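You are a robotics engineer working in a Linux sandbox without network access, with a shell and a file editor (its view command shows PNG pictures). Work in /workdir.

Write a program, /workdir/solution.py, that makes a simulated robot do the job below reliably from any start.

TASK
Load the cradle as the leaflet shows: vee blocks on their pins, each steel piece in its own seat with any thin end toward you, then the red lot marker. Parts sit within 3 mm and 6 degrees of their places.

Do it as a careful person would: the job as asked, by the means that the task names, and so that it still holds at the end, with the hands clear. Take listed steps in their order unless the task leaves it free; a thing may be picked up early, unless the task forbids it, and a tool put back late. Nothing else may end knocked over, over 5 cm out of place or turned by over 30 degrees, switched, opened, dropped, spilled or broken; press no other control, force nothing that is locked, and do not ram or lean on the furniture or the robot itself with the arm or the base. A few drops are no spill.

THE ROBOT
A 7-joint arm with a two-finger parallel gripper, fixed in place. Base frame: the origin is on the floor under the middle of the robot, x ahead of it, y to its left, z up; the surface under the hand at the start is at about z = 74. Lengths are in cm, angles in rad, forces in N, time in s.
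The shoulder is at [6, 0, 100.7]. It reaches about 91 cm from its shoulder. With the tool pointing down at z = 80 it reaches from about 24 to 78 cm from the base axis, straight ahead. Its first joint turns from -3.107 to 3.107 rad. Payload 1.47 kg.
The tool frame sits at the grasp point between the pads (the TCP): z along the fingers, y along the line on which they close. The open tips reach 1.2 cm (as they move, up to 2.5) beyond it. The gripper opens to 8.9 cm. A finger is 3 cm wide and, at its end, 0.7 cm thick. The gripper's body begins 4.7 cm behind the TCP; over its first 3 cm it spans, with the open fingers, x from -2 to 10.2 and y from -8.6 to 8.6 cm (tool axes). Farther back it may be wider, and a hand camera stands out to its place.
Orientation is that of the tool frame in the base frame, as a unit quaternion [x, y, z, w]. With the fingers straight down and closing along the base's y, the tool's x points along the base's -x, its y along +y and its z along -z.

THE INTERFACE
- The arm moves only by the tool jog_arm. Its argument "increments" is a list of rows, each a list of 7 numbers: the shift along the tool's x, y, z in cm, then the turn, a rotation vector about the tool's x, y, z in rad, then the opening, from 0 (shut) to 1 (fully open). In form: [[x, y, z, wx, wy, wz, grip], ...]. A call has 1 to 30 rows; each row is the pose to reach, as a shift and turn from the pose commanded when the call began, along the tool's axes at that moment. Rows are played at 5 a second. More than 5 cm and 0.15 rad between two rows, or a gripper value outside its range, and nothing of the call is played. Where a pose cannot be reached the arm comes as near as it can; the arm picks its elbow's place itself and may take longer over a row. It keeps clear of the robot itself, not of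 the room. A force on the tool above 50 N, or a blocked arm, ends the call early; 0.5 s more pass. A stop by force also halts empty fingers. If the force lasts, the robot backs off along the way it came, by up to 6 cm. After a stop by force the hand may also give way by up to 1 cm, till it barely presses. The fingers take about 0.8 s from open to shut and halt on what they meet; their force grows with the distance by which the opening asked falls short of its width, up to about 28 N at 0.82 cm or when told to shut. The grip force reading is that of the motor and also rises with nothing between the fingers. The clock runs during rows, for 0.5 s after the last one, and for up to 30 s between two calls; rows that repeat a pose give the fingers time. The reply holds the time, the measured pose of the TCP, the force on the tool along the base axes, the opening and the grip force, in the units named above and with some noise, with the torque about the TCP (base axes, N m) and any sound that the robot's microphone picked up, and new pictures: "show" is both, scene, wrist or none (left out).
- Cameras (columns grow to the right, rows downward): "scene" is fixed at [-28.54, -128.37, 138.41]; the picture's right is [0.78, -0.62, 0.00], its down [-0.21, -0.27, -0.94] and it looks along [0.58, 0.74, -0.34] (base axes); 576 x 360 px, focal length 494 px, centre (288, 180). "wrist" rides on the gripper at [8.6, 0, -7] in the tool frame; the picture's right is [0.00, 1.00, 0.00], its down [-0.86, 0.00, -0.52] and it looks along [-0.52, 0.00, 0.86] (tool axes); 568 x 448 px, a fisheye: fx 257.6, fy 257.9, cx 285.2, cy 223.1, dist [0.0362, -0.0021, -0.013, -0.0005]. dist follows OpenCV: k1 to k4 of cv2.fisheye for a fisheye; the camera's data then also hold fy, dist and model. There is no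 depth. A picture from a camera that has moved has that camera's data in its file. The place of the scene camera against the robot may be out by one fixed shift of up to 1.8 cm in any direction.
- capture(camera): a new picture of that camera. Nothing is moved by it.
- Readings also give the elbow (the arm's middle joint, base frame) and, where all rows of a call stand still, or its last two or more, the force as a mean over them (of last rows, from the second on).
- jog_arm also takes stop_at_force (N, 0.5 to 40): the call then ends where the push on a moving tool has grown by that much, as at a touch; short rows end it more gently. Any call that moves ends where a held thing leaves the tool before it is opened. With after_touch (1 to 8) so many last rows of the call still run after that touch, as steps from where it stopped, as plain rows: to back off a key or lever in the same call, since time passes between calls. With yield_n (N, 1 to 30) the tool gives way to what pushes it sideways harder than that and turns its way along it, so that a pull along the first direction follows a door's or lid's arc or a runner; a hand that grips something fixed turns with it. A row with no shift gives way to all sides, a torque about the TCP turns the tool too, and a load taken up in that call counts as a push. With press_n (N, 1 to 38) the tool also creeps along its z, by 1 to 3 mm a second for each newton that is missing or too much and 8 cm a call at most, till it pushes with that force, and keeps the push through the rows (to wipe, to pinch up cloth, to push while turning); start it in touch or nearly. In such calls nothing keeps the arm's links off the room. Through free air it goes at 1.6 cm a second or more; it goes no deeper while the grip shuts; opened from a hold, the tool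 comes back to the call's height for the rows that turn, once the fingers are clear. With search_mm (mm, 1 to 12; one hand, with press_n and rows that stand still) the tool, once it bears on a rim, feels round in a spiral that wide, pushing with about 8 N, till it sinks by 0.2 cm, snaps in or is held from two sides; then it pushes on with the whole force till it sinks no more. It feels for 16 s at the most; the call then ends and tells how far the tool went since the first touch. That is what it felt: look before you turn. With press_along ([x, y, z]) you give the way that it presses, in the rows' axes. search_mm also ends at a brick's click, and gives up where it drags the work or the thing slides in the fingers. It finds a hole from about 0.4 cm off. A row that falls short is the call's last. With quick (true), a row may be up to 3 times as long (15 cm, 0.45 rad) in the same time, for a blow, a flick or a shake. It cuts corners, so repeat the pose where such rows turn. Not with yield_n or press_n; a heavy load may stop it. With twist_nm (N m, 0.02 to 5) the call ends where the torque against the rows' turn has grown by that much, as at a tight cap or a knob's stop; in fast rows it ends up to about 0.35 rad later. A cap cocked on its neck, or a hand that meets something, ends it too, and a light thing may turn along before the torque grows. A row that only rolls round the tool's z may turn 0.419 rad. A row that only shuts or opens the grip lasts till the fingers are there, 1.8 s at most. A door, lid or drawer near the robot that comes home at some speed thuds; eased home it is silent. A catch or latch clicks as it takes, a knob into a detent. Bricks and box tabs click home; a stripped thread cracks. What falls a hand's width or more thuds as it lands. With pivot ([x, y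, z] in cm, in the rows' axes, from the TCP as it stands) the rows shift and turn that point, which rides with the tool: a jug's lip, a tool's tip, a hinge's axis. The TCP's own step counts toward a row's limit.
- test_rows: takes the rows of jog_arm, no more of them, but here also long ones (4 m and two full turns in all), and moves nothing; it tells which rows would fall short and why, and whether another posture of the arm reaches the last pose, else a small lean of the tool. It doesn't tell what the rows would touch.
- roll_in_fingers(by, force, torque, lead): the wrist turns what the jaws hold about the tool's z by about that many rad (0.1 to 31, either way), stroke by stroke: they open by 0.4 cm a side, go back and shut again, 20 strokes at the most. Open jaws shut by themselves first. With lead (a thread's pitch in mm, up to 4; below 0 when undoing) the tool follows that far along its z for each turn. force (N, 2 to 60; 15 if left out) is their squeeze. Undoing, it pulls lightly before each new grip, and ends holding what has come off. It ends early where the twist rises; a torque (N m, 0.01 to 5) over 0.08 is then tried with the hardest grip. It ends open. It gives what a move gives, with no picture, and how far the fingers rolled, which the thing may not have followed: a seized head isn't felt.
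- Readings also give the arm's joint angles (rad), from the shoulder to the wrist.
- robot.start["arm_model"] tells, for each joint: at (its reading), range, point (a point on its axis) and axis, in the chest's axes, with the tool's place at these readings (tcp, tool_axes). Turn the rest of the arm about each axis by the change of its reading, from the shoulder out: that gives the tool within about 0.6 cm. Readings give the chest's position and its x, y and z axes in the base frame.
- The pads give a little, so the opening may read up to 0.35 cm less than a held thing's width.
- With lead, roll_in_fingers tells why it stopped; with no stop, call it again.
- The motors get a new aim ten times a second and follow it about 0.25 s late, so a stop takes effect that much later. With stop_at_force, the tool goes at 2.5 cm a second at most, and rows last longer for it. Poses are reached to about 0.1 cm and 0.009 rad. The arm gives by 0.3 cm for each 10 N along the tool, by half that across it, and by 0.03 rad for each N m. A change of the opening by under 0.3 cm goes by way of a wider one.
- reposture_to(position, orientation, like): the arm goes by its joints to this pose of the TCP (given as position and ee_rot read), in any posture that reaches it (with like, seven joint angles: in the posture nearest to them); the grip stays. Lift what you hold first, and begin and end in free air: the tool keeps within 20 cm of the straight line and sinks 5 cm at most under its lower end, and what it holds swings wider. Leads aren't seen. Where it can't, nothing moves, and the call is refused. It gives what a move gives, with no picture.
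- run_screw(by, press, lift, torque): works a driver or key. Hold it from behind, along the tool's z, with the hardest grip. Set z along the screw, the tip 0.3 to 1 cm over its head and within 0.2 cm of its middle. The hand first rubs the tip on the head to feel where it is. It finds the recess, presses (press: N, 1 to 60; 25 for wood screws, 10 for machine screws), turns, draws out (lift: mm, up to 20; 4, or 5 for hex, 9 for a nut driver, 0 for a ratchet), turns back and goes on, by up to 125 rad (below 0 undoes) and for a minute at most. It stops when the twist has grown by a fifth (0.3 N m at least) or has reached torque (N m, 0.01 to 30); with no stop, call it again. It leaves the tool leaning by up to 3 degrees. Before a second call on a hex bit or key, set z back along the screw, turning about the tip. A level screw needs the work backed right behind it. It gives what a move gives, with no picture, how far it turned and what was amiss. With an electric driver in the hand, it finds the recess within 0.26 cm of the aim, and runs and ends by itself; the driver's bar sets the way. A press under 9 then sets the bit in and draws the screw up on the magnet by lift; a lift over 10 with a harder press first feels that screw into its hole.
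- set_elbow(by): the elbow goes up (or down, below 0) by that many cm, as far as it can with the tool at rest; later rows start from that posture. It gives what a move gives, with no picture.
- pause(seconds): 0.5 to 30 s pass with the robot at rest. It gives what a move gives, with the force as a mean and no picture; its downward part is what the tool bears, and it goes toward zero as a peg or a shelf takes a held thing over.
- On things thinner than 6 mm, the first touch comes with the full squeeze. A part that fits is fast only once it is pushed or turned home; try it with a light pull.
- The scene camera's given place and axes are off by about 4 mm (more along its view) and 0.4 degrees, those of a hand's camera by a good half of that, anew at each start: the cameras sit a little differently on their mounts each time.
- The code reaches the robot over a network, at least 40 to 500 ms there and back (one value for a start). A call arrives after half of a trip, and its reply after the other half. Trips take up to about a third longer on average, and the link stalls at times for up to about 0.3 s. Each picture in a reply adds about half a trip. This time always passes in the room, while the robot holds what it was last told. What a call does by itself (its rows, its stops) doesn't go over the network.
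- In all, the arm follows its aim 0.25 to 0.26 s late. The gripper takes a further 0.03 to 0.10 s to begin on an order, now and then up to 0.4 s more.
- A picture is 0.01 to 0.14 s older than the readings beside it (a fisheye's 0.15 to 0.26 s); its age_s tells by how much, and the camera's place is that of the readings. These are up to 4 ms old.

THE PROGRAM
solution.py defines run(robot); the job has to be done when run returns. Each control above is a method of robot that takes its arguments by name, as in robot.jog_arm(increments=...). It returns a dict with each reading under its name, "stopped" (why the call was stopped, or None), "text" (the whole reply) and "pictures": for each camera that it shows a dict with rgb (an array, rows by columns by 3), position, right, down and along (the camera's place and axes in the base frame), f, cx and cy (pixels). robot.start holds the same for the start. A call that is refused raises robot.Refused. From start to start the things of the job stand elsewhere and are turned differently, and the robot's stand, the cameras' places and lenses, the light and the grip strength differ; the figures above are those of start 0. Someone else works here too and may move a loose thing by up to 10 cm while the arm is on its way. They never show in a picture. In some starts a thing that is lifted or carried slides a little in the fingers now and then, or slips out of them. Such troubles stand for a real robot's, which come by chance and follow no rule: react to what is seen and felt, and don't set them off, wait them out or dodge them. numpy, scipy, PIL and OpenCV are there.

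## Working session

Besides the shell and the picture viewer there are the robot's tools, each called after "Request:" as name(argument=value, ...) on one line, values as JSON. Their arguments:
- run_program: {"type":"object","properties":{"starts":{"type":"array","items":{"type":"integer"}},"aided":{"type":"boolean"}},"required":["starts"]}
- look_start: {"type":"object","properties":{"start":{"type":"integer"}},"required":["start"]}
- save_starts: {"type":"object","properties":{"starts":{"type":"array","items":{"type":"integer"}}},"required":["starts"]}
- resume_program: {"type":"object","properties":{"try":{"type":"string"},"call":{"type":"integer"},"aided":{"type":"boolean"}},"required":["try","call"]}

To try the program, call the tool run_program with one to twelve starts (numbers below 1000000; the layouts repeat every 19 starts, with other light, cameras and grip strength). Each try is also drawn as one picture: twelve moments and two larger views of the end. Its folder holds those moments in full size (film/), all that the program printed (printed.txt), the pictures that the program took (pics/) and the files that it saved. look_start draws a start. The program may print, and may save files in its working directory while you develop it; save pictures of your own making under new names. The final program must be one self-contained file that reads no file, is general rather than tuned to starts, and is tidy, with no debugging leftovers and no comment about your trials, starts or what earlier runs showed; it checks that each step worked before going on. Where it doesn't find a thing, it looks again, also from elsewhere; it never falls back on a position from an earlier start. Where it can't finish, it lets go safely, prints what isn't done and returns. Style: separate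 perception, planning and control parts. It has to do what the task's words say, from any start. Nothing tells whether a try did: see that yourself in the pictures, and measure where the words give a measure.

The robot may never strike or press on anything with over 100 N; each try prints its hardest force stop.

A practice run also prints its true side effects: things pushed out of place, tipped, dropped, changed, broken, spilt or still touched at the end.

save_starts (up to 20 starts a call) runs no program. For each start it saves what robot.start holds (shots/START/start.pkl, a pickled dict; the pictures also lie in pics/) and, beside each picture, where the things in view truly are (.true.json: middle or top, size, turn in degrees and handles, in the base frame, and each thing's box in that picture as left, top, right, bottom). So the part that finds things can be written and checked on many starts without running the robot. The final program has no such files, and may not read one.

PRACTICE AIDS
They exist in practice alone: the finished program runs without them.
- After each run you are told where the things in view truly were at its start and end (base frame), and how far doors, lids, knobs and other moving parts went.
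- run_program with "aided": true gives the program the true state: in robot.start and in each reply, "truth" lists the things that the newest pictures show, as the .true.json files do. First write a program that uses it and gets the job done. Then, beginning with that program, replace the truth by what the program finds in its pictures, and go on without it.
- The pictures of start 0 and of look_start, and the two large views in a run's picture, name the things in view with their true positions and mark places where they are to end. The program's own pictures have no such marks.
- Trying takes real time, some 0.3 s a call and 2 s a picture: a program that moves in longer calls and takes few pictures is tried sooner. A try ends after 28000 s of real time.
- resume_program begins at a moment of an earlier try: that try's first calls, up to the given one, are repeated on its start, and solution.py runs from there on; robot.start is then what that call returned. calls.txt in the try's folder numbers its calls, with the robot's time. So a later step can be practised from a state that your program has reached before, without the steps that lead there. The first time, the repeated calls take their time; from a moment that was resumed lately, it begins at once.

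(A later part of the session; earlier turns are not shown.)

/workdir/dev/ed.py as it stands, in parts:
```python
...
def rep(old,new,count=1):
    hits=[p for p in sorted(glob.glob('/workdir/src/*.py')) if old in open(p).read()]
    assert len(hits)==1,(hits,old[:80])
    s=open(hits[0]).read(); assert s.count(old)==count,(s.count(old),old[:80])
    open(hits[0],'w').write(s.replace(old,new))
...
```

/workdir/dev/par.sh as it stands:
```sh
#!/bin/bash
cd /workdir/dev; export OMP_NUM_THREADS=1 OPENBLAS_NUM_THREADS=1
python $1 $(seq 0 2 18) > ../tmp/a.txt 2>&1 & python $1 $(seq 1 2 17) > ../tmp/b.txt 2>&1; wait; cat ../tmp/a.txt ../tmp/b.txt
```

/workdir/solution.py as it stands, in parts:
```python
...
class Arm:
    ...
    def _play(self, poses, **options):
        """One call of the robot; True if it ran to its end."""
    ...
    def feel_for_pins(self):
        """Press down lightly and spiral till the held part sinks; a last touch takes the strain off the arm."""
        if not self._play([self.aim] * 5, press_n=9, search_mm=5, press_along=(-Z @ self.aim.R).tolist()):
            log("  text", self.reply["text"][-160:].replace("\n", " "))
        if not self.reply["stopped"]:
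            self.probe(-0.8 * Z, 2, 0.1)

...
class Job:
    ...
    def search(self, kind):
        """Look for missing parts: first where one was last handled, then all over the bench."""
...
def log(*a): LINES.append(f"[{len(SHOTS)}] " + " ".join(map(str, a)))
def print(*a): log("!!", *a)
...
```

```bash
cd /workdir && cat src/2_detect.py
```

```text
def holes_show(block, view, others):
    """From 0 to 1 for each of a block's pin holes that should be in view: is there a dark spot?"""
    eye, holes = view.pose.p, block.pose.apply(PIN_HOLES)
    facing = unit(holes - eye) @ block.pose.R[:, 2] > 0.3
    holes = holes[facing & sample(view.usable, view.project(holes)) & ~hidden(eye, holes, others)]
    middle, rim = (sample(view.rgb, view.project(holes[:, None] + ring(radius, 0, 8) @ block.pose.R.T)).sum(-1) + 12
                   for radius in (0.12, 0.65))
    return ramp(np.sort(middle)[:, 2] / np.sort(rim)[:, 1], 0.9, 0.7)


def wrong_way_up(block, views, others):
    """From 0 to 1: are the pin holes missing from a block's foot, or do they show where its vee should be?"""
    flipped = Body(block.kind, block.pose.turned(np.pi * block.pose.R[:, 0], block.middle))
    signs = [sign for view in views for sign in (*(1 - holes_show(block, view, others)), *holes_show(flipped, view, others))]
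    return np.mean(signs) if signs else 0.0


def agreement(body, views, others, least=6):
    """From 0 to 1: how well the pictures bear out a body's colour and its edges.

    It is 0 where fewer than least outline points for each cm of the body's size are in view.
    """
    alike = [b for b in others if b.kind.colour == body.kind.colour]
    colours, supports, shares = [], [], []
    for view in views:
        rim, edges = (trace(view, body, others, by_colour) for by_colour in (True, False))
        if rim and edges:
            inside, outside = (sample(view.evidence(body.kind.colour), rim.pixels + s * rim.normals) for s in (-2.5, 2.5))
            backed = hidden(view.pose.p, view.pose.p + 5 * (rim.points - view.pose.p), alike)
            colours += list(inside * (1 - outside * np.where(backed, 0.5, 1)))
            offset, weight = measure_edges(view, edges, 4)
            tolerance = np.maximum(1, 0.05 * np.linalg.norm(edges.pull, axis=1))
            supports += list(weight * np.exp(-0.5 * (offset / tolerance) ** 2))
            shares += list(np.where(edges.outer, 1, 0.4))
    if len(colours) < least * min(body.solid.radius, 10):
        return 0.0
    doubt = wrong_way_up(body, views, others) if body.kind in BLOCKS else 0
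    return float(np.sqrt(np.mean(colours) * np.average(supports, weights=shares)) * (1 - 0.6 * doubt))


# =============================================================================
# Perception: finding the things
# =============================================================================


class TopView:
    """Several views laid over each other on a level raster, with known bodies left out."""

    def __init__(self, views, frame, xs, ys, cell, known=()):
        self.frame, self.cell = frame, cell
        self.points = frame.apply(grid(np.arange(*xs, cell), np.arange(*ys, cell), [0])[:, :, 0])
        self.layers = []
        for view in views:
            pixels, sights = view.project(self.points), view.pose.p - self.points
            weight = sights[..., 2] ** 2 / np.linalg.norm(sights, axis=-1) ** 4
            self.layers.append((view, pixels, weight * sample(view.usable & ~view.cover(known, 2), pixels)))

    def evidence(self, colour):
        total = sum(weight * sample(view.evidence(colour), pixels) for view, pixels, weight in self.layers)
        return (total / (sum(weight for _, _, weight in self.layers) + 1e-6)).astype(np.float32)

    def matches(self, colour, shape, size, yaws, count=1):
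        """Best (score, pose) at which the colour fills a shape, given by signed distance, but not its surround."""
        image, best = self.evidence(colour), []
        ticks = np.arange(-int(size / self.cell), int(size / self.cell) + 1) * self.cell
        scores = []
        for yaw in yaws:
            u, v, _ = np.moveaxis(grid(ticks, ticks, [0])[:, :, 0] @ turn(yaw * Z), -1, 0)
            inside, around = shape(u, v) < 0, np.abs(shape(u, v) - 1.5) < 0.8
            kernel = inside / inside.sum() - around / around.sum()
            scores.append(cv2.filter2D(image, -1, kernel, borderType=cv2.BORDER_REPLICATE))
        score, index = np.max(scores, 0), np.argmax(scores, 0)
        for _ in range(count):
            at = np.unravel_index(score.argmax(), score.shape)
            best.append((float(score[at]), Pose(self.points[at], self.frame.R @ turn(yaws[index[at]] * Z))))
            u, v, _ = np.moveaxis(best[-1][1].local(self.points), -1, 0)
            score[shape(u, v) < 1.0] = -1
        return best


def rectangle(half_length, half_width):
    return lambda u, v: np.maximum(np.abs(u) - half_length, np.abs(v) - half_width)


WORK_AREA = (-32, 46), (-62, 60)  # x and y around the cradle
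SURE, LIKELY = 0.82, 0.5  # levels of agreement
HALF_TURN = np.radians(np.arange(-90, 90, 3))
ON_BENCH = (2, 2, 0.01, 1e-4, 1e-4, 0.5)
ANYHOW = (2, 2, 2, 0.5, 0.5, 0.5)


def find_cradle(views, bench_height):
    """The cradle, or None: a steel ring with its x pointing away from the robot."""
    top = TopView(views, Pose([0, 0, bench_height + 2]), (10, 110), (-80, 80), 0.4)
    score, pose = top.matches("steel", lambda u, v: np.abs(rectangle(RAIL_X, BAR_Y)(u, v)) - 1.2, 23, HALF_TURN)[0]
    if pose.R[:, 0] @ pose.p < 0:
        pose = pose.turned(np.pi * Z)
    return fit(Body(CRADLE, pose.shifted(-2 * Z)), views, [], ON_BENCH, COARSE[2:]) if score > 0.45 else None


def find_leaflet(views, cradle):
    top = TopView(views, cradle.pose, (6, 45), (-50, 50), 0.5, [cradle])
    score, pose = top.matches("paper", lambda u, v: np.where(u < 5, np.maximum(-u, np.abs(v) - 21), 9), 25,
                              HALF_TURN[15:-15])[0]
    return fit(Body(LEAFLET, pose), views, [], ON_BENCH, COARSE[1:] + FINE) if score > 0.25 else None


def find_board(views, cradle, known):
    top = TopView(views, cradle.pose.shifted(0.6 * Z), *WORK_AREA, 0.5, known)
    score, pose = top.matches("wood", rectangle(15.7, 7.2), 21, HALF_TURN)[0]
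    return fit(Body(BOARD, pose.shifted(-0.6 * Z)), views, known, ON_BENCH, COARSE[1:] + FINE) if score > 0.35 else None


def find_bench(views, cradle):
    """The outline of the bench around the cradle, in the base frame."""
    top = TopView(views, cradle.pose, *WORK_AREA, 0.5)
    bench = cv2.morphologyEx(np.uint8(top.evidence("bench") > 0.4), cv2.MORPH_OPEN, disc(4))
    return cv2.convexHull(np.float32(np.vstack([top.points[bench > 0], cradle.corners])[:, :2]))


def best_views(views, point, count=4):
    """The nearest views that show a point."""
    showing = [v for v in views if sample(v.usable, v.project(point + ring(1.5, 0, 6))).mean() > 0.4]
    return sorted(showing, key=lambda v: np.linalg.norm(v.pose.p - point))[:count]


def best_fit(guesses, views, others, spread, keep):
    """(agreement, body) of the best of some guesses; the most promising are fitted in full."""
    rough = [fit(guess, views, others, spread, COARSE[1:3]) for guess in guesses]
    if len(rough) > keep:
        rough = sorted(rough, key=lambda body: -agreement(body, views, others))[:keep]
    fitted = [fit(body, views, others, spread, COARSE[2:] + FINE) for body in rough]
    return max(((agreement(body, views, others), body) for body in fitted), key=lambda pair: pair[0])


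def explain_small_part(kind, hint, views, others):
    """A block or the marker near a pose on the bench: upright if that fits, else fallen over or leaning."""
    yaws = [turn(yaw * Z) @ hint.R for yaw in np.radians(np.arange(0, 360, 45))]
    is_block = kind in BLOCKS
    results = [best_fit([resting(kind, R, hint.p) for R in yaws[:4 if is_block else 1]], views, others, ON_BENCH, 2)]
    if results[0][0] < SURE:
        for side in (np.pi / 2 * X, np.pi * X, np.pi / 2 * Y)[:3 if is_block else 2]:
            score, body = best_fit([resting(kind, R @ turn(side), hint.p) for R in yaws], views, others, ON_BENCH, 3)
            results.append((score - 0.03, body))
    if max(score for score, _ in results) < SURE and len(views) > 1:
        score, body = best_fit([body for _, body in results], views, others, ANYHOW, 4)
        results.append((score - 0.08, body))
    return max(results, key=lambda pair: pair[0])


def finish(body, views):
    """A rod's lightness against what lies beside it, and how finely it is patterned along its middle."""
    lightness, pattern = [], []
    for view in views:
        eye = body.pose.local(view.pose.p)
        facing = unit(eye * [1, 1, 0])
        offsets = [np.cos(a) * 1.2 * facing + np.sin(a) * 1.2 * np.cross(Z, facing) for a in np.linspace(-0.9, 0.9, 9)]
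        offsets += [away * np.cross(Z, facing) for away in (-4, -3, 3, 4)]
        pixels = view.project(body.pose.apply(np.array(offsets)[:, None] + np.arange(-3, 3, 0.05)[:, None] * Z))
        if sample(view.usable, pixels[4]).mean() > 0.8:
            light = np.log(sample(view.rgb, pixels)[..., 1] + 4)
            lightness.append(np.median(light[:9]) - np.percentile(light[9:], 75))
            pattern.append(np.abs(cv2.blur(light[:9], (3, 1)) - cv2.blur(light[:9], (31, 1))).mean())
    return (np.median(lightness), np.median(pattern)) if lightness else (0.0, 0.012)


def explain_rod(kind, hint, views, others):
    """A steel piece near a pose on the bench, level or propped up, whichever way round fits better."""
    results = []
    for side in (1, -1)[:len(kind.solid.steps)]:
        guesses = [Body(kind, Pose(hint.p + (1.7 + 3 * abs(slope)) * Z, hint.R @ turn((side * np.pi / 2 + slope) * Y)))
                   for slope in (0, -0.25, 0.25)]
        results.append(best_fit(guesses, views, others, (2, 2, 0.7, 0.2, 0.2, 0.3), 2))
    return max(results, key=lambda pair: pair[0])


def explain_polished(hint, views, others):
    """One of the three grey steel pieces, told apart by lightness, by the shaft's grooves and by shape."""
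    plain = explain_rod(BRIGHT, hint, views, others)
    lightness, pattern = finish(plain[1], views)
    if lightness < -0.62 and pattern < 0.02:
        return explain_rod(DARK, hint, views, others)
    flanged = explain_rod(SHAFT, hint, views, others)
    return flanged if flanged[0] + 15 * (pattern - 0.012) > plain[0] else plain


class Scene:
    """What is known about the bench and the things on it."""

    def __init__(self, cradle):
        self.cradle, self.leaflet, self.board, self.bench = cradle, None, None, None
        self.loose, self.seated = [], {}

    @property
    def height(self):
        return self.cradle.pose.p[2]

    def fixtures(self):
        return [b for b in (self.cradle, Body(FITTINGS, self.cradle.pose), self.leaflet, self.board) if b]

    def bodies(self, but=None):
        return [b for b in self.fixtures() + self.loose + list(self.seated.values()) if b is not but]

    def screens(self, but=None):
        """The bodies that can hide a part from the camera."""
        return [b for b in self.bodies(but) if b.kind is not FITTINGS]

    def without(self, part):
        scene = copy(self)
        scene.loose = [b for b in self.loose if b is not part]
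        return scene

    def place(self, seat):
        return self.cradle.pose @ seat.pose

    def inside_bench(self, point):
        """How far a point lies within the bench's edge."""
        return cv2.pointPolygonTest(self.bench, (float(point[0]), float(point[1])), True)

    def missing(self):
        return Counter(s.kind for s in SEATS if s not in self.seated) - Counter(b.kind for b in self.loose)

    def adopt_pinned(self):
        """Count parts that are found to sit on free pins of their kind as seated."""
        for seat, part in product(SEATS, list(self.loose)):
            if seat.pin and part.kind is seat.kind and seat not in self.seated and sits_well(part, self.place(seat), 0.26):
                self.loose.remove(part)
                self.seated[seat] = part

    def find_furniture(self, views):
        self.leaflet = find_leaflet(views, self.cradle) or self.leaflet
        self.board = find_board(views, self.cradle, self.screens(self.board)) or self.board
        self.bench = find_bench(views, self.cradle)

    def find_parts(self, views, levels=(0,)):
        """Add the missing parts that the views show, on the bench or at other levels above it."""
        for level, colour in product(levels, ("red", "blue", "yellow", "rust", "steel")):
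            kinds = [kind for kind in self.missing().elements() if kind.colour == colour]
            if kinds:
                for score, body in sorted(self._candidates(views, kinds, level), key=lambda pair: -pair[0]):
                    if score > LIKELY + 0.1 * (body.kind not in POLISHED) and self._has_room_for(body):
                        self.loose.append(body)

    def _candidates(self, views, kinds, level):
        kind, others = kinds[0], self.screens()
        alike = [b for b in self.bodies() if b.kind.colour in (kind.colour, "paper")]
        top = TopView(views, self.cradle.pose.shifted((level + 1.7) * Z), *WORK_AREA, 0.3, alike)
        shape, size, yaws = (rectangle(6, 1), 9, HALF_TURN[::2]) if kind in RODS else (rectangle(1.7, 1), 5, HALF_TURN[::5])
        hints = [pose.shifted(-1.7 * Z) for score, pose in top.matches(kind.colour, shape, size, yaws, len(kinds) + 12)
                 if score > 0.35 and self.inside_bench(pose.p) > -1.5 and np.linalg.norm(pose.p - SHOULDER) < 95]
        for hint in hints[:len(kinds) + 2]:
            near = best_views(views, hint.p + 1.7 * Z)
            if kind in POLISHED:
                yield explain_polished(hint, near, others)
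            else:
                yield (explain_rod if kind in RODS else explain_small_part)(kind, hint, near, others)

    def _has_room_for(self, body):
        return body.kind in self.missing() and all(b.distance(body.middle[None])[0] > 0.3 for b in self.screens())

    def measure(self, part, views):
        """Fit a loose part anew. Returns it, or forgets it and returns None if it is no longer there."""
        others = self.screens(part)
        if part.kind not in RODS and lies_flat(part, self.height):
            spread = ON_BENCH
        else:
            spread = (1, 1, 0.7, 0.2, 0.2, 0.3) if len(views) > 1 else (1, 1, 0.03, 0.005, 0.005, 0.3)
        fits = [fit(part, views, others, spread, stages) for stages in (FINE, WIDE + FINE, COARSE + FINE)]
        score, body = max(((agreement(b, views, others), b) for b in fits), key=lambda pair: pair[0])
        self.loose.remove(part)
        log("measure", part.kind.name, round(score, 2), body.middle - part.middle)
        if score < LIKELY + 0.1 * (body.kind not in POLISHED) - 0.18 * (misfit(body, part.pose)[0] < 0.25):
            return None
        self.loose.append(body)
        return body

    def refresh(self, views, around, but=None):
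        """Follow the loose parts near a point that are in plain view and no longer where they were."""
        for part in list(self.loose):
            if part is not but and np.linalg.norm(part.middle - around) < 18:
                others = self.screens(part)
                showing = [v for v in views if in_plain_view(v, part, others)]
                if showing and agreement(part, showing, others) < 0.35:
                    self.measure(part, showing)
        self.find_parts(views)


def in_plain_view(view, body, others):
    return np.mean(sample(view.usable, view.project(body.corners)) & ~hidden(view.pose.p, body.corners, others, -0.2)) > 0.7


def shows_enough(view, body, others):
    """Whether there is enough of a body's outline in view to judge by."""
    rim = trace(view, body, others, True)
    return rim is not None and len(rim.points) >= 6 * body.solid.radius


def poses_between_pads(body, tool):
    """The places to which a held body may have slid or turned."""
    pads, spin = tool.apply(box((-1.3, 0, 1.3), [0], (0, 1.2, 2.3))), tool.R[:, 1]
    if body.kind in RODS:
        pivot = body.pose.apply(Z * body.pose.local(tool.apply(2 * Z)))
        poses = [body.pose.shifted(slide * tool.R[:, 2]).turned(angle * spin, pivot)
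                 for angle, slide in product(np.radians(np.arange(-170, 170, 4)), (0, 0.6))]
    else:
        poses = [body.pose.turned(angle * spin, body.middle).shifted(tool.R @ shift) for angle, shift in
                 product(np.radians(np.arange(-96, 97, 12)), box(np.linspace(-3, 3, 9), [0], np.linspace(-1.5, 3, 7)))]
    return [b for b in (Body(body.kind, pose) for pose in poses) if b.distance(pads).min() < -0.3]


def edge_support(body, view, reach):
    """The share of a body's outline that has a clear edge within some pixels."""
    edges = trace(view, body, [], False)
    if edges is None:
        return 0.0
    offset, weight = measure_edges(view, edges, reach)
    return np.sum(weight * np.exp(-2 * (offset / reach) ** 2)) / (len(weight) + 10)


def measure_held(body, view, others):
    """(agreement, body) for a part in the fingers, which may have slid along the pads or turned between them."""
    def fitted(guess, spread, stages):
        result = fit(guess, [view], others, spread, stages, axes=view.tool.R)
        return agreement(result, [view], others, 1.5), result

    def covered(guess):
        return 0.0 if body.kind in RODS else gain[view.cover([guess])].sum() / max(0.6 * expected.sum(), 100)

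    def likelihood(guess):
        shift, angle = misfit(guess, body.pose)
        return 0.5 * covered(guess) - 0.06 * ramp(shift + 2 * angle, 0.1, 0.4) - (0.05 if body.kind in RODS else 0.15) * angle

    expected = view.cover([body]) & view.usable
    gain = (view.evidence(body.kind.colour) - 0.4) * view.usable
    gain = np.where(view.cover([b for b in others if b.kind.colour == body.kind.colour], 2), np.minimum(gain, 0.1), gain)
    loose = (1, 0.05, 1, 0.005, 0.3, 0.01)
    by_colour = (1, 0.05, 0.02, 0.005, 0.1, 0.01) if body.kind in POLISHED else loose
    rough = fitted(body, by_colour, COARSE[:1] + COARSE)[1]
    results = [fitted(body, (0.04, 0.04, 0.02, 0.003, 0.006, 0.005), FINE), fitted(body, loose, WIDE + FINE),
               fitted(rough, loose, FINE), fitted(rough, loose, WIDE + FINE)]
    score, best = max(results, key=lambda pair: pair[0] + likelihood(pair[1]))
    if score < 0.55 or misfit(best, body.pose)[0] > 0.5:
        guesses = poses_between_pads(body, view.tool)
        if body.kind in RODS:
            guesses = sorted(guesses, key=lambda guess: -edge_support(guess, view, 8))[:12]
        else:
            guesses = [fitted(guess, loose, COARSE)[1] for guess in sorted(guesses, key=likelihood)[-12:]]
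        results += [fitted(guess, loose, WIDE + FINE) for guess in guesses]
    a, b = max(results, key=lambda pair: pair[0] + likelihood(pair[1])); axes = view.tool.R; log("held", np.array([results[0][0], score, a]), (b.middle - body.middle) @ axes, round((turn_vector(b.pose.R @ body.pose.R.T) @ axes)[1], 2))
    return max(results, key=lambda pair: pair[0] + likelihood(pair[1]))


def measure_seated(kind, place, views, others):
    """(agreement, body) for a part that should be at its place."""
    others, free = [b for b in others if b.kind is not CRADLE], 0.3 if len(views) > 1 else 0.02
    spread = (0.02, 0.05, 0.5, 0.005, 0.005, 0.005) if kind in RODS else (0.3, 0.3, free, 0.1 * free, 0.1 * free, 0.05)
    fits = [fit(Body(kind, place), views, others, spread, stages, axes=place.R) for stages in (FINE, COARSE[1:] + FINE)]
    return max(((agreement(body, views, others, 1.5), body) for body in fits), key=lambda pair: pair[0])
```

```bash
cd /workdir && cat src/3_plan.py
```

```text
# =============================================================================
# Planning: reach, clearance, paths, viewpoints and grasps
# =============================================================================

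SHOULDER = np.array([6.0, 0.0, 100.7])
CAMERA_MOUNT = np.array([8.6, 0.0, -7.0])
DOWN = np.diag([1.0, -1.0, -1.0])
FULLY_OPEN = 8.9
STAND_OFF, TOW_RISE = 7.0, 2.2
EASY, DOUBTFUL, MOST_COST = 2.5, 5.5, 45.0  # costs of grasps
DETOUR = 6.0  # the cost of setting a part down on the way
MOST_STRETCH, MOST_TILT, MOST_TWIST = 64.6, np.radians(66), np.radians(160)


def to_polar(tool):
    """A tool pose as bearing, radius, height, two tilts and the twist of the wrist."""
    x, y, _ = tool.p - SHOULDER
    bearing = np.arctan2(y, x)
    R = turn(-bearing * Z) @ tool.R @ DOWN
    tilt = swing(Z, R[:, 2])
    twist = turn(-tilt) @ R
    return np.array([bearing, np.hypot(x, y), tool.p[2], tilt[0], tilt[1], np.arctan2(twist[1, 0], twist[0, 0])])


def from_polar(bearing, radius, height, tilt_x, tilt_y, twist):
    R = turn(bearing * Z)
    return Pose(SHOULDER * [1, 1, 0] + R @ [radius, 0, height], R @ turn([tilt_x, tilt_y, 0]) @ turn(twist * Z) @ DOWN)


def tilt_of(tool):
    return np.arccos(np.clip(-tool.R[2, 2], -1, 1))


def wrist_point(tool):
    """The wrist joint as seen from the shoulder."""
    return tool.apply(7.6 * unit(tool.local(SHOULDER) * [1, 1, 0]) - 24.7 * Z) - SHOULDER


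def stretch(tool):
    return np.linalg.norm(wrist_point(tool))


def wrist_bend(tool):
    """The sine of the hand's downward bend from the forearm; near zero the wrist flips over."""
    upper_arm, forearm, crook = 29.8, 35.1, 0.222
    wrist, length = wrist_point(tool), stretch(tool)
    angle = np.arccos(np.clip((forearm ** 2 + length ** 2 - upper_arm ** 2) / (2 * forearm * length), -1, 1))
    return tool.R[:, 2] @ turn((angle + crook + np.pi / 2) * unit(np.cross(Z, wrist))) @ unit(wrist)


def reachable(tool):
    return (12 < stretch(tool) < MOST_STRETCH and tilt_of(tool) < MOST_TILT and wrist_bend(tool) > 0.12
            and abs(to_polar(tool)[5]) < MOST_TWIST)


def box_surface(corners, spacing):
    low, high = corners.min(0), corners.max(0)
    points = grid(*(np.linspace(a, b, int(np.ceil((b - a) / spacing)) + 1) for a, b in zip(low, high))).reshape(-1, 3)
    return points[(np.isclose(points, low) | np.isclose(points, high)).any(1)]


@lru_cache(maxsize=None)
def hand_points(opening):
    """Points on the fingers and, with a centimetre to spare, on the linkage, camera and wrist."""
    half = 7.2 + 0.27 * opening
    bulk = (box((-3, 3), (-half, half), (-13, -3.7)), box((2, 11.2), (-5, 5), (-14, -3.7)),
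            box((-5.5, 5.5), (-6, 6), (-30, -8)))
    fingers = [box_surface(b, spacing) for b, spacing in zip(finger_boxes(opening), (0.5, 0.6, 1.0) * 2)]
    return np.vstack(fingers + [box_surface(b, spacing) for b, spacing in zip(bulk, (2, 2, 4))])


def body_points(body):
    """Points spread over a part's surface, in the frame in which its pose is given."""
    rings = [ring(radius, z, 8) for z0, z1, radius in body.solid.steps for z in np.arange(z0, z1, 1.0)]
    return body.pose.apply(np.vstack([body.solid.edges[::2, :3]] + rings))


def clearance(points, bodies, enough=1.5):
    """The least distance from the points to the bodies, counted up to enough."""
    least = enough
    for body in bodies:
        near = points[np.linalg.norm(points - body.middle, axis=1) < body.solid.radius + enough]
        near = near[near[:, 2] < body.corners[:, 2].max() + enough] if len(near) else near
        if len(near):
            least = min(least, float(body.distance(near).min()))
    return least


def free_space(scene, points, bodies):
    """The clearance from the bodies, the bench and the sides of the work area."""
    _, y, z = scene.cradle.pose.local(points).T
    return min(clearance(points, bodies), z.min(), y[z < 28].min(initial=0) - WORK_AREA[1][0] + 2)


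def straight(start, goal, step=3.0):
    """Poses along a straight move."""
    shift, rotation = goal.p - start.p, turn_vector(goal.R @ start.R.T)
    count = int(max(np.linalg.norm(shift) / step, np.linalg.norm(rotation) / 0.12)) + 1
    return [start.turned(t * rotation).shifted(t * shift) for t in np.arange(1, count + 1) / count]


def sweep(a, b, pace=1.0):
    """Poses along a move between two polar poses."""
    d = b - a
    length = np.linalg.norm([d[0] * max(a[1], b[1]), d[1], d[2]])
    angle = abs(d[0] + d[5]) + np.hypot(d[3], d[4]) + abs(d[0]) * max(np.hypot(*a[3:5]), np.hypot(*b[3:5]))
    count = int(np.ceil(max(length / (4.0 * pace), angle / 0.13) - 1e-3))
    return [from_polar(*(a + d * (i + 1) / count)) for i in range(count)]


def plan_path(scene, start, twist, goal, opening, load=None):
    """The lowest clear path from start, where the wrist has that twist, to goal, or None.

    load is a held Body in the tool frame; it is carried slowly, and turned before it gets near the goal.
    """
    a, b = to_polar(start), to_polar(goal)
    a[5] += 2 * np.pi * np.round((twist - a[5]) / (2 * np.pi))
    if scene is None:
        return sweep(a, b) + [goal]
    pace = 0.6 if load else 1.0
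    points = np.vstack([hand_points(round(opening, 1))] + ([body_points(load)] if load else []))
    ends = [max(pose.p[2], scene.height + 5.2 - (points @ pose.R[2]).min()) for pose in (start, goal)]
    for rise, pull in sorted(product((0, 1, 2, 3.5, 5, 8, 13, 20, 28), (0, 5, 12, 22)), key=lambda way: way[0] + way[1] / 2):
        up, over = a.copy(), b.copy()
        up[2], over[2] = np.maximum(ends, min(ends) + rise)
        for q in (up, over):
            q[1] -= max(stretch(from_polar(*q)) - MOST_STRETCH, 0)
        first, last = (np.r_[q[0], max(q[1] - pull, min(q[1], 32)), q[2:]] for q in (up, over))
        turned = first + 0.25 * (last - first)
        turned[5] = np.clip(last[5] + last[0] - turned[0], -MOST_TWIST, MOST_TWIST)
        stops = [up, first] + [turned] * bool(load) + [last, over]
        cruise = [pose for pair in zip(stops, stops[1:]) for pose in sweep(*pair, pace)]
        checks = [pose for pair in zip([from_polar(*up)] + cruise, cruise) for pose in straight(*pair, 2.0)]
        if all(stretch(pose) < MOST_STRETCH + 0.2 and free_space(scene, pose.apply(points), scene.bodies()) > 0.9 for pose in checks):
            return sweep(a, up, pace) + cruise + sweep(over, b, pace) + [goal]
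    return None


def viewpoint(scene, eye, twist=0.0):
    """A tool pose within reach and clear of things from which the camera looks down from at or near eye."""
    bearing, radius = to_polar(Pose(eye, DOWN))[:2]
    for back, tilt in product(np.arange(0, 45, 1.5), (0.0, 0.2) if twist else (0.45, 0.6, 0.3, 0.15, 0.0)):
        tool = from_polar(bearing, max(radius - back, 32), eye[2] + back / 5, 0, -tilt, twist)
        tool = tool.shifted(-tool.R @ CAMERA_MOUNT)
        if stretch(tool) < 63 and wrist_bend(tool) > 0.25 and is_free(scene, tool, FULLY_OPEN):
            break
    return tool


def is_free(scene, tool, opening):
    return reachable(tool) and free_space(scene, tool.apply(hand_points(opening)), scene.bodies()) > 1.2


def pinches(body):
    """The ways to take a body between the pads: (cost, point, closing direction, approach, width)."""
    pose, axis = body.pose, body.pose.R[:, 2]
    if body.kind in BLOCKS:
        sides = [(abs(x) + up, [x, 0, 1.25 + up], Y, 2.0) for x, up in product((0, -0.8, 0.8, -1.6, 1.6), (0, 0.6))]
        sides += [(2 + abs(y) + up, [0, y, 1.25 + up], X, 4.4) for y, up in product((0, -0.8, 0.8), (0, 0.7))]
        sides += [(4, body.solid.middle - 0.07 * Z, Z, 2 * body.solid.middle[2] - 0.14)]
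        for cost, point, closing, width in sides:
            closing = pose.R @ closing
            if abs(closing[2]) < 0.75:
                yield cost, pose.apply(point), closing, unit(closing * closing[2] - Z), width
        for closing in ring(1, 0, 24)[:12] if lies_flat(body, body.corners[:, 2].min()) else ():  # over its edges, in a tight spot
            offsets = pose.apply(body.solid.edges[:, :3]) - body.middle
            yield 10, body.middle, closing, -Z, np.ptp(offsets[np.abs(offsets @ np.cross(closing, Z)) < 1.5] @ closing)
    elif abs(axis[2]) > 0.9:
        for closing in ring(1, 0, 24)[:12] @ pose.R.T:
            yield 0, body.middle + (3 if body.kind in RODS else -0.5) * Z, closing, -axis * np.sign(axis[2]), diameter(body.kind)
    else:
        shifts = (0, 0.7, 1.6, 2.5, 3.5, 4.5, 6.0) if body.kind in RODS else (0, 0.5)
        for shift, roll in product(np.unique(np.outer(shifts, (-1, 1))), np.radians((0, -10, 10, -20, 20, -32, 32))):
            place = balance_point(body.kind) + shift
            if abs(place) < 5.6:
                width = 2 * max(radius for z0, z1, radius in body.solid.steps if z0 - 1.7 < place < z1 + 1.7)
                closing = turn(roll * axis) @ unit(np.cross(axis, Z))
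                cost = np.interp(abs(shift), (0, 0.7, 1.6, 6), (0, 1, 3.5, 5.5)) + 2.5 * abs(roll)
                yield cost, pose.apply(place * Z), closing, np.cross(axis, closing), width


def to_balance(load):
    """The shift in the tool frame that brings a rod's centre of mass to where the pads press; None if it is near."""
    if load.kind not in RODS or abs(load.pose.R[0, 2]) < 0.4:
        return None
    places = np.arange(-6.5, 6.5, 0.1)
    across, _, along = load.pose.apply(places[:, None] * Z).T
    outside = np.maximum(np.abs(across) - 1.5, along - finger_reach(diameter(load.kind)))
    length = places[outside < max(outside.min(), 0) + 0.03].mean() - balance_point(load.kind)
    return length * load.pose.R[:, 2] if abs(length) > 0.95 else None


def in_tool(body, tool):
    """A body as seen from the tool; a round one is rolled so that its y is the fingers'."""
    pose = tool.inverse() @ body.pose
    if body.kind not in BLOCKS:
        pose = Pose(pose.p, pose.R @ turn(np.arctan2(-pose.R[1, 0], pose.R[1, 1]) * Z))
    return Body(body.kind, pose)


def squeezed(body, tool, planned):
    """A body in the tool frame after the pads have pushed it to their middle and turned it square to them."""
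    pose = in_tool(body, tool).pose
    pose = pose.turned(swing(pose.R @ planned.pose.R[1], Y), about=Y * pose.apply(planned.pose.local(2 * Z)) + 2 * Z)
    return Body(body.kind, pose.shifted(-Y * pose.apply(body.solid.middle)))


def symmetries(kind):
    spins = [turn(angle * Z) for angle in np.radians(np.arange(0, 360, 30 if kind is MARKER else 180))]
    return spins + [turn(np.pi * Y) @ R for R in spins if kind in (DARK, BRIGHT)]


Release = namedtuple("Release", "cost tool opening")
Grasp = namedtuple("Grasp", "cost part tool opening width load release seat", defaults=[None])


def plan_release(scene, tool, width, bodies, margin):
    """The Release at a tool pose if the hand can get there and let go, else None."""
    if reachable(tool) and reachable(tool.shifted(5 * Z)):
        for gap, cost in ((1.4, 0), (0.6, 1)):
            points = np.vstack([hand_points(round(width + gap, 1)), hand_points(round(width, 1))])
            if min(free_space(scene, tool.apply(points) + up * Z, bodies) for up in (0, 2)) > margin:
                return Release(cost + 3 * tilt_of(tool) ** 2 + ramp(stretch(tool), 61, 64), tool, width + gap)
    return None


def plan_seating(scene, load, width, seat, but=None, margin=-0.1):
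    """The best Release that leaves a held part in its seat, or None."""
    place, options = scene.place(seat), []
    if clearance(body_points(Body(load.kind, place)), [b for b in scene.loose if b is not but]) < 0:
        return None
    for R in symmetries(load.kind):
        release = plan_release(scene, place @ Pose(R=R) @ load.pose.inverse(), width, scene.bodies(but), margin)
        if release:
            best_side = scene.cradle.pose.R[:, 0 if load.kind in RODS else 1]
            options.append(release._replace(cost=release.cost + 0.15 * (1 - release.tool.R[:, 0] @ best_side)))
    return min(options, key=lambda option: option.cost, default=None)


def parking_spots(scene, but=None):
    """Free spots of the bench within easy reach, the roomiest first."""
    spots = scene.cradle.pose.apply(grid(np.arange(*WORK_AREA[0], 2), np.arange(-44, 45, 2), [0]).reshape(-1, 3))
    radius = np.linalg.norm((spots - SHOULDER)[:, :2], axis=1)
    spots = spots[(radius > 30) & (radius < 67)]
    room = np.min([b.distance(spots + 0.3 * Z) for b in scene.bodies(but)] + [[scene.inside_bench(p) - 3 for p in spots]], 0)
    best = []
    while room.max() > 3 and len(best) < 10:
        best.append(spots[room.argmax()])
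        room[np.linalg.norm(spots - best[-1], axis=1) < 8] = 0
    return best


def ways_to_rest(kind):
    """(cost, turn) of each way in which a part can rest on the bench; the cost is that of the turning still to do."""
    on_end, on_side = ([turn(s * np.pi / 2 * axis) for s in (-1, 1)] for axis in (Y, X))
    if kind in RODS:
        return [(0, R) for R in on_end]
    return [(0, np.eye(3))] + [(12, R) for R in on_end + on_side * (kind in BLOCKS)] + [(22, turn(np.pi * X))]


def can_be_righted(scene, body, bodies):
    """Whether the hand has room to lean far over toward the top of a lying part."""
    top = body.pose.R[:, 2] if abs(body.pose.R[2, 2]) < 0.5 else body.pose.R[:, 0]
    side = np.cross(top, Z)
    tools = [Pose(body.middle + 1.5 * Z, np.c_[top, side, -Z]).turned(-lean * side) @ Pose(-back * Z, turn(twist * Z))
             for (lean, twist), back in product(((np.pi / 6, 0), (np.pi / 3, np.pi)), (2.5, 2.5 + STAND_OFF))]
    return all(map(reachable, tools)) and all(free_space(scene, tool.apply(hand_points(6.6)), bodies) > 1 for tool in tools)


def plan_parking(scene, load, width, spots, but=None, margin=-0.2, limit=np.inf):
    """A Release that sets a held part down on the bench, upright if the hand can turn that far, or None."""
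    bodies = scene.bodies(but)
    for cost, rest in ways_to_rest(load.kind):
        if cost > limit or tilt_of(Pose(R=rest @ load.pose.R.T)) > MOST_TILT:
            continue
        for spot in spots:
            parked = [resting(load.kind, turn(yaw * Z) @ rest, spot) for yaw in np.radians(np.arange(0, 360, 30))]
            tools = [(body.pose @ load.pose.inverse(), body) for body in parked]
            if tools[0][0].apply(hand_points(round(width, 1)))[:, 2].min() < scene.height + margin:
                break
            for tool, body in sorted(tools, key=lambda pair: awkwardness(pair[0])):
                if clearance(body_points(body), bodies, 3) > 2 and (cost == 0 or can_be_righted(scene, body, bodies)):
                    release = plan_release(scene, tool, width, bodies, margin)
                    if release:
                        return release._replace(cost=release.cost + cost)
    return None


def awkwardness(tool):
    """A cost for twisting the wrist, stretching the arm and leaning the fingers toward the robot."""
    _, _, _, _, inward, twist = to_polar(tool)
    return 0.04 * twist ** 2 + 1.5 * ramp(stretch(tool), 60, 64) + 2 * max(inward, 0) + tilt_of(tool)


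def fit_fingers(scene, body, point, R, width, skew):
    """(cost, tool, opening): how deep and how wide the fingers best go around a point, or None."""
    soft = [b for b in scene.loose if b is not body]
    hard = [b for b in scene.bodies(body) if b not in soft]
    span = width / np.cos(skew) + 3 * abs(np.tan(skew))
    depths = np.array([0.75, 0.45, 0.2, 0.0, -0.2, -0.45, -0.75])
    if body.kind in RODS:  # a corner of a pitched finger reaches deeper than its middle
        depth_costs = np.interp(depths + abs(R[:, 2] @ body.pose.R[:, 2]), (-0.2, -0.1, 0.1, 0.3, 0.5, 0.75), (40, 16, 8, 3, 0.8, 0))
    else:
        across, _, along = Pose(point, R).local(body_points(body)).T
        depth_costs = np.interp(depths - along[np.abs(across) < 1.5].min(), (0.3, 0.45, 0.7, 1.15), (40, 5, 1.5, 0))
    depth_costs += 0.6 * (depths[0] - depths)
    best = None
    for (depth, depth_cost), (gap, gap_cost) in product(zip(depths, depth_costs), ((2.2, 0), (1.2, 0.4), (0.6, 1.2))):
        if best and depth_cost + gap_cost >= best[0]:
            continue
        tool, opening = Pose(point + (depth - finger_reach(width)) * R[:, 2], R), round(min(span + gap, FULLY_OPEN), 1)
        shut = tool.apply(hand_points(round(width, 1)))
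        if shut[:, 2].min() < scene.height + 0.2 or max(stretch(tool), stretch(tool @ Pose(-STAND_OFF * Z))) > MOST_STRETCH:
            continue
        points = np.vstack([shut] + [tool.apply(hand_points(opening) - back * Z) for back in (0, 3, STAND_OFF)])
        room = free_space(scene, points, hard)
        if room < -1.2:
            return None
        if room > 0.05:
            beside = clearance(points, soft)
            cost = depth_cost + gap_cost + 2 * ramp(min(clearance(points, hard), beside), 0.5, 0) + 12 * ramp(beside, 0.1, -0.8)
            if beside > -0.8 and (best is None or cost < best[0]):
                best = cost, tool, opening
    return best


def best_grasp(scene, body, sequel, bias, limit):
    """The cheapest Grasp under a limit, or None.

    sequel(tool, load, width, budget) plans its Release; bias(tool) is an extra cost.
    """
    pitches = np.radians((0, -12, 12, -22, 22, -30, 30, -36, 36, -45, 45, -56, 56, -62, 62))
    ways = [(pinch[0] + 1.5 * abs(pitch) + (10 if body.kind in RODS else 4) * abs(skew), pinch, side, pitch, skew)
            for pinch, side, pitch, skew in product(pinches(body), (1, -1), pitches, np.radians((0, -15, 15, -28, 28)))
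            if skew == 0 or (body.kind is not MARKER and pinch[4] < 3.1)]
    best = None
    for cost, (_, point, closing, approach, width), side, pitch, skew in sorted(ways, key=lambda way: way[0]):
        if cost >= limit:
            break
        approach = turn(pitch * closing) @ approach
        R = turn(skew * Z) @ np.c_[np.cross(side * closing, approach), side * closing, approach]
        rough = Pose(point - 2.6 * R[:, 2], R)
        if not reachable(rough):
            continue
        cost += awkwardness(rough) + bias(rough)
        fingers = cost < limit and fit_fingers(scene, body, point, R, width, skew)
        if not fingers or cost + fingers[0] >= limit:
            continue
        cost, tool, opening = cost + fingers[0], *fingers[1:]
        load = in_tool(body, tool.turned(-skew * Z, point))
        release = sequel(tool, load, width, limit - cost)
        if release and cost + release.cost < limit:
            limit = cost + release.cost
            best = Grasp(limit, body, tool, opening, width, load, release)
    return best


def can_tow(scene, rod, tool, load, shift):
    """Whether a held rod has room to be drawn along by that shift, and the fingers to take it again."""
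    bodies = scene.bodies(rod)
    walls = [b for b in bodies if b is not scene.board]
    touching = min(clearance(body_points(rod), walls), 0.5) - 0.2
    return (clearance(tool.apply(body_points(load) + shift), walls) > touching
            and reachable((tool @ Pose(shift)).shifted(TOW_RISE * Z))
            and clearance(tool.apply(hand_points(diameter(rod.kind) + 0.6)), bodies) > 0)


def plan_lift(scene, body, seat, bias, limit):
    """The Grasp that brings a body to its seat, directly or by way of the bench; with no seat, aside.

    A rod that is pinched far from its centre of mass is first towed along its axis and pinched again.
    """
    spots = parking_spots(scene, body) if limit > DETOUR else []

    def set_down(tool, load, width, budget):
        shift = to_balance(load)
        if shift is not None:
            if not can_tow(scene, body, tool, load, shift):
                return None
            load, width = Body(load.kind, load.pose.shifted(shift)), diameter(load.kind)
        release = seat and plan_seating(scene, load, width, seat, body, 0.15)
        if release or budget < DETOUR:
            return release
        release = plan_parking(scene, load, width, spots, body, 0.15, budget - DETOUR)
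        return release and release._replace(cost=release.cost + DETOUR)

    return best_grasp(scene, body, set_down, bias, limit)


def plan_shove(scene, body, seat, bias, limit):
    """A Grasp with no load, or None: the shut fingers press on a part's back and roll or drag it to where it has room."""
    rest, best = scene.without(body), None
    touching = min(clearance(body_points(body), rest.bodies()), 0.0) - 0.12
    if body.kind in BLOCKS:
        across, length, travel = scene.cradle.pose.R[:, 1], 3.0, 3.0
        backs = [np.r_[body.middle[:2], body.corners[:, 2].max()]]
    else:
        across, length, travel = unit(np.cross(body.pose.R[:, 2], Z) + 1e-6 * X), 1.1, 2.2
        backs = body.pose.apply(np.outer(balance_point(body.kind) + np.array([0, -2, 2]), Z)) + diameter(body.kind) / 2 * Z
    for way in (across, -across):
        moved = Body(body.kind, body.pose.shifted(length * way))
        lift = clearance(body_points(moved), rest.bodies()) > touching and plan_lift(rest, moved, seat, bias, limit - 3)
        for (index, back), side in product(enumerate(backs), (1, -1)) if lift else ():
            tool = Pose(back + finger_reach(0) * Z + 0.2 * way, np.c_[side * way, np.cross(side * way, Z), -Z])
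            release = plan_release(scene, tool.shifted(travel * way), 0, rest.bodies(), 0.05)
            cost = lift.cost + 1 + 0.4 * bool(index) + awkwardness(tool) + bias(tool)
            if release and cost < limit and plan_release(scene, tool, 0, rest.bodies(), 0.05):
                best, limit = Grasp(cost, body, tool, 0.3, 0, None, release), cost
    return best


def plan_grasp(scene, body, seat, avoid=(), keep=None, limit=MOST_COST):
    """The best Grasp to get a body on its way to a seat, or None.

    Tool poses like those in avoid cost extra, and so do those unlike keep.
    """
    def bias(tool):
        repeats = sum(np.linalg.norm(t.p - tool.p) < 2 and np.linalg.norm(t.R - tool.R) < 0.35 for t in avoid)
        return 2.5 * repeats + (min(np.linalg.norm(keep.R - tool.R), 1.0) if keep else 0)

    grasp = plan_lift(scene, body, seat, bias, limit)
    cost = grasp.cost if grasp else limit
    if cost > (DOUBTFUL + DETOUR * (seat is None) if body.kind in RODS else MOST_COST - 10):
        grasp = plan_shove(scene, body, seat, bias, cost) or grasp
    return grasp and grasp._replace(seat=seat)


def plan_pick(scene, parts, seat, avoid):
    """The Grasp of the first of the parts that is easy to take, else of the easiest, or of one that is in its way."""
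    best = None
    for part in parts:
        best = plan_grasp(scene, part, seat, avoid, limit=best.cost if best else MOST_COST) or best
        if best and best.cost < EASY:
            return best
    part, cost = (best.part, best.cost) if best else (parts[0], MOST_COST)
    needed = np.vstack([body_points(part), body_points(Body(seat.kind, scene.place(seat)))])
    for other in scene.loose if cost > DETOUR else ():
        if other is not part and clearance(needed, [other], 4) < 4:
            aside = plan_grasp(scene, other, None, avoid, limit=cost + DETOUR)
            if aside and plan_grasp(scene.without(other), part, seat, avoid, limit=cost - 5):
                return aside
    return best
```

```bash
cd /workdir && cat dev/ed.py && cat > dev/final.py <<'E'
import glob,re,ast,sys
text="".join(open(f).read().rstrip("\n")+"\n\n\n" for f in sorted(glob.glob('/workdir/src/*.py')))
lines=[l for l in text.split("\n") if not re.search(r'(^|[\s;])log\(',l)]
text="\n".join(lines).rstrip("\n")+"\n"
ast.parse(text)
open('/workdir/solution.py','w').write(text)
print(len(lines),"lines;", sum(len(l)>120 for l in lines),"over 120")
E
python - <<'E'
import sys; sys.path.insert(0,'/workdir/dev')
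from ed import *
rep('''        if not self._play([self.aim] * 5, press_n=9, search_mm=5, press_along=(-Z @ self.aim.R).tolist()):
            log("  text", self.reply["text"][-160:].replace("\\n", " "))
''','''        self._play([self.aim] * 5, press_n=9, search_mm=5, press_along=(-Z @ self.aim.R).tolist())
        log("  text", self.reply["stopped"])
''')
E
python dev/final.py; awk 'length>120 {print FILENAME":"FNR": "$0}' src/*.py | grep -v '[ ;]log(' | sed 's/^src\///' 
```

```text
import glob
def rep(old,new,count=1):
    hits=[p for p in sorted(glob.glob('/workdir/src/*.py')) if old in open(p).read()]
    assert len(hits)==1,(hits,old[:80])
    s=open(hits[0]).read(); assert s.count(old)==count,(s.count(old),old[:80])
    open(hits[0],'w').write(s.replace(old,new))
def repdef(name,new):
    "replace a function or method by name (new includes its def line, at its indentation)"
    import re
    found=[]
    for p in sorted(glob.glob('/workdir/src/*.py')):
        L=open(p).read().split('\n')
        for i,l in enumerate(L):
            m=re.match(r'( *)def '+re.escape(name.strip())+r'\(',l)
            if m and len(m[1])==len(name)-len(name.lstrip()): found.append((p,L,i,len(m[1])))
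    assert len(found)==1,(name,len(found))
    p,L,i,ind=found[0]; j=i+1
    while j<len(L) and (not L[j].strip() or len(L[j])-len(L[j].lstrip())>ind): j+=1
    if new.strip():
        while not L[j-1].strip(): j-=1
    L[i:j]=new.strip('\n').split('\n') if new.strip() else []
    open(p,'w').write('\n'.join(L))
1867 lines; 22 over 120
0_models.py:264:         blocks.append(Seat(1, f"{rail} pins {index + 1}", kind, Pose([x, y, RAIL_TOP], turn(np.pi / 2 * Z)), PIN_HEIGHT))
0_models.py:267:         pieces.append(Seat(2, f"seat {index + 1}", kind, Pose([0.15 * (kind is SHAFT), y, height], turn(-np.pi / 2 * Y)), 0))
1_percept.py:78:                 value = np.maximum(value, self._dark_amid_wood() * ramp(np.abs(red - blue), 0.22, 0.14)).astype(np.float32)
2_detect.py:14:     signs = [sign for view in views for sign in (*(1 - holes_show(block, view, others)), *holes_show(flipped, view, others))]
2_detect.py:28:             inside, outside = (sample(view.evidence(body.kind.colour), rim.pixels + s * rim.normals) for s in (-2.5, 2.5))
2_detect.py:226:             if seat.pin and part.kind is seat.kind and seat not in self.seated and sits_well(part, self.place(seat), 0.26):
2_detect.py:248:         shape, size, yaws = (rectangle(6, 1), 9, HALF_TURN[::2]) if kind in RODS else (rectangle(1.7, 1), 5, HALF_TURN[::5])
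2_detect.py:289:     return np.mean(sample(view.usable, view.project(body.corners)) & ~hidden(view.pose.p, body.corners, others, -0.2)) > 0.7
2_detect.py:331:         return 0.5 * covered(guess) - 0.06 * ramp(shift + 2 * angle, 0.1, 0.4) - (0.05 if body.kind in RODS else 0.15) * angle
2_detect.py:335:     gain = np.where(view.cover([b for b in others if b.kind.colour == body.kind.colour], 2), np.minimum(gain, 0.1), gain)
3_plan.py:123:     for rise, pull in sorted(product((0, 1, 2, 3.5, 5, 8, 13, 20, 28), (0, 5, 12, 22)), key=lambda way: way[0] + way[1] / 2):
3_plan.py:134:         if all(stretch(pose) < MOST_STRETCH + 0.2 and free_space(scene, pose.apply(points), scene.bodies()) > 0.9 for pose in checks):
3_plan.py:165:         for closing in ring(1, 0, 24)[:12] if lies_flat(body, body.corners[:, 2].min()) else ():  # over its edges, in a tight spot
3_plan.py:170:             yield 0, body.middle + (3 if body.kind in RODS else -0.5) * Z, closing, -axis * np.sign(axis[2]), diameter(body.kind)
3_plan.py:245:     room = np.min([b.distance(spots + 0.3 * Z) for b in scene.bodies(but)] + [[scene.inside_bench(p) - 3 for p in spots]], 0)
3_plan.py:267:     return all(map(reachable, tools)) and all(free_space(scene, tool.apply(hand_points(6.6)), bodies) > 1 for tool in tools)
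3_plan.py:302:         depth_costs = np.interp(depths + abs(R[:, 2] @ body.pose.R[:, 2]), (-0.2, -0.1, 0.1, 0.3, 0.5, 0.75), (40, 16, 8, 3, 0.8, 0))
3_plan.py:313:         if shut[:, 2].min() < scene.height + 0.2 or max(stretch(tool), stretch(tool @ Pose(-STAND_OFF * Z))) > MOST_STRETCH:
3_plan.py:321:             cost = depth_cost + gap_cost + 2 * ramp(min(clearance(points, hard), beside), 0.5, 0) + 12 * ramp(beside, 0.1, -0.8)
3_plan.py:391:     """A Grasp with no load, or None: the shut fingers press on a part's back and roll or drag it to where it has room."""
3_plan.py:399:         backs = body.pose.apply(np.outer(balance_point(body.kind) + np.array([0, -2, 2]), Z)) + diameter(body.kind) / 2 * Z
4_control.py:91:         self._read(self.robot.reposture_to(position=goal.p.tolist(), orientation=Rotation.from_matrix(goal.R).as_quat().tolist(),
```

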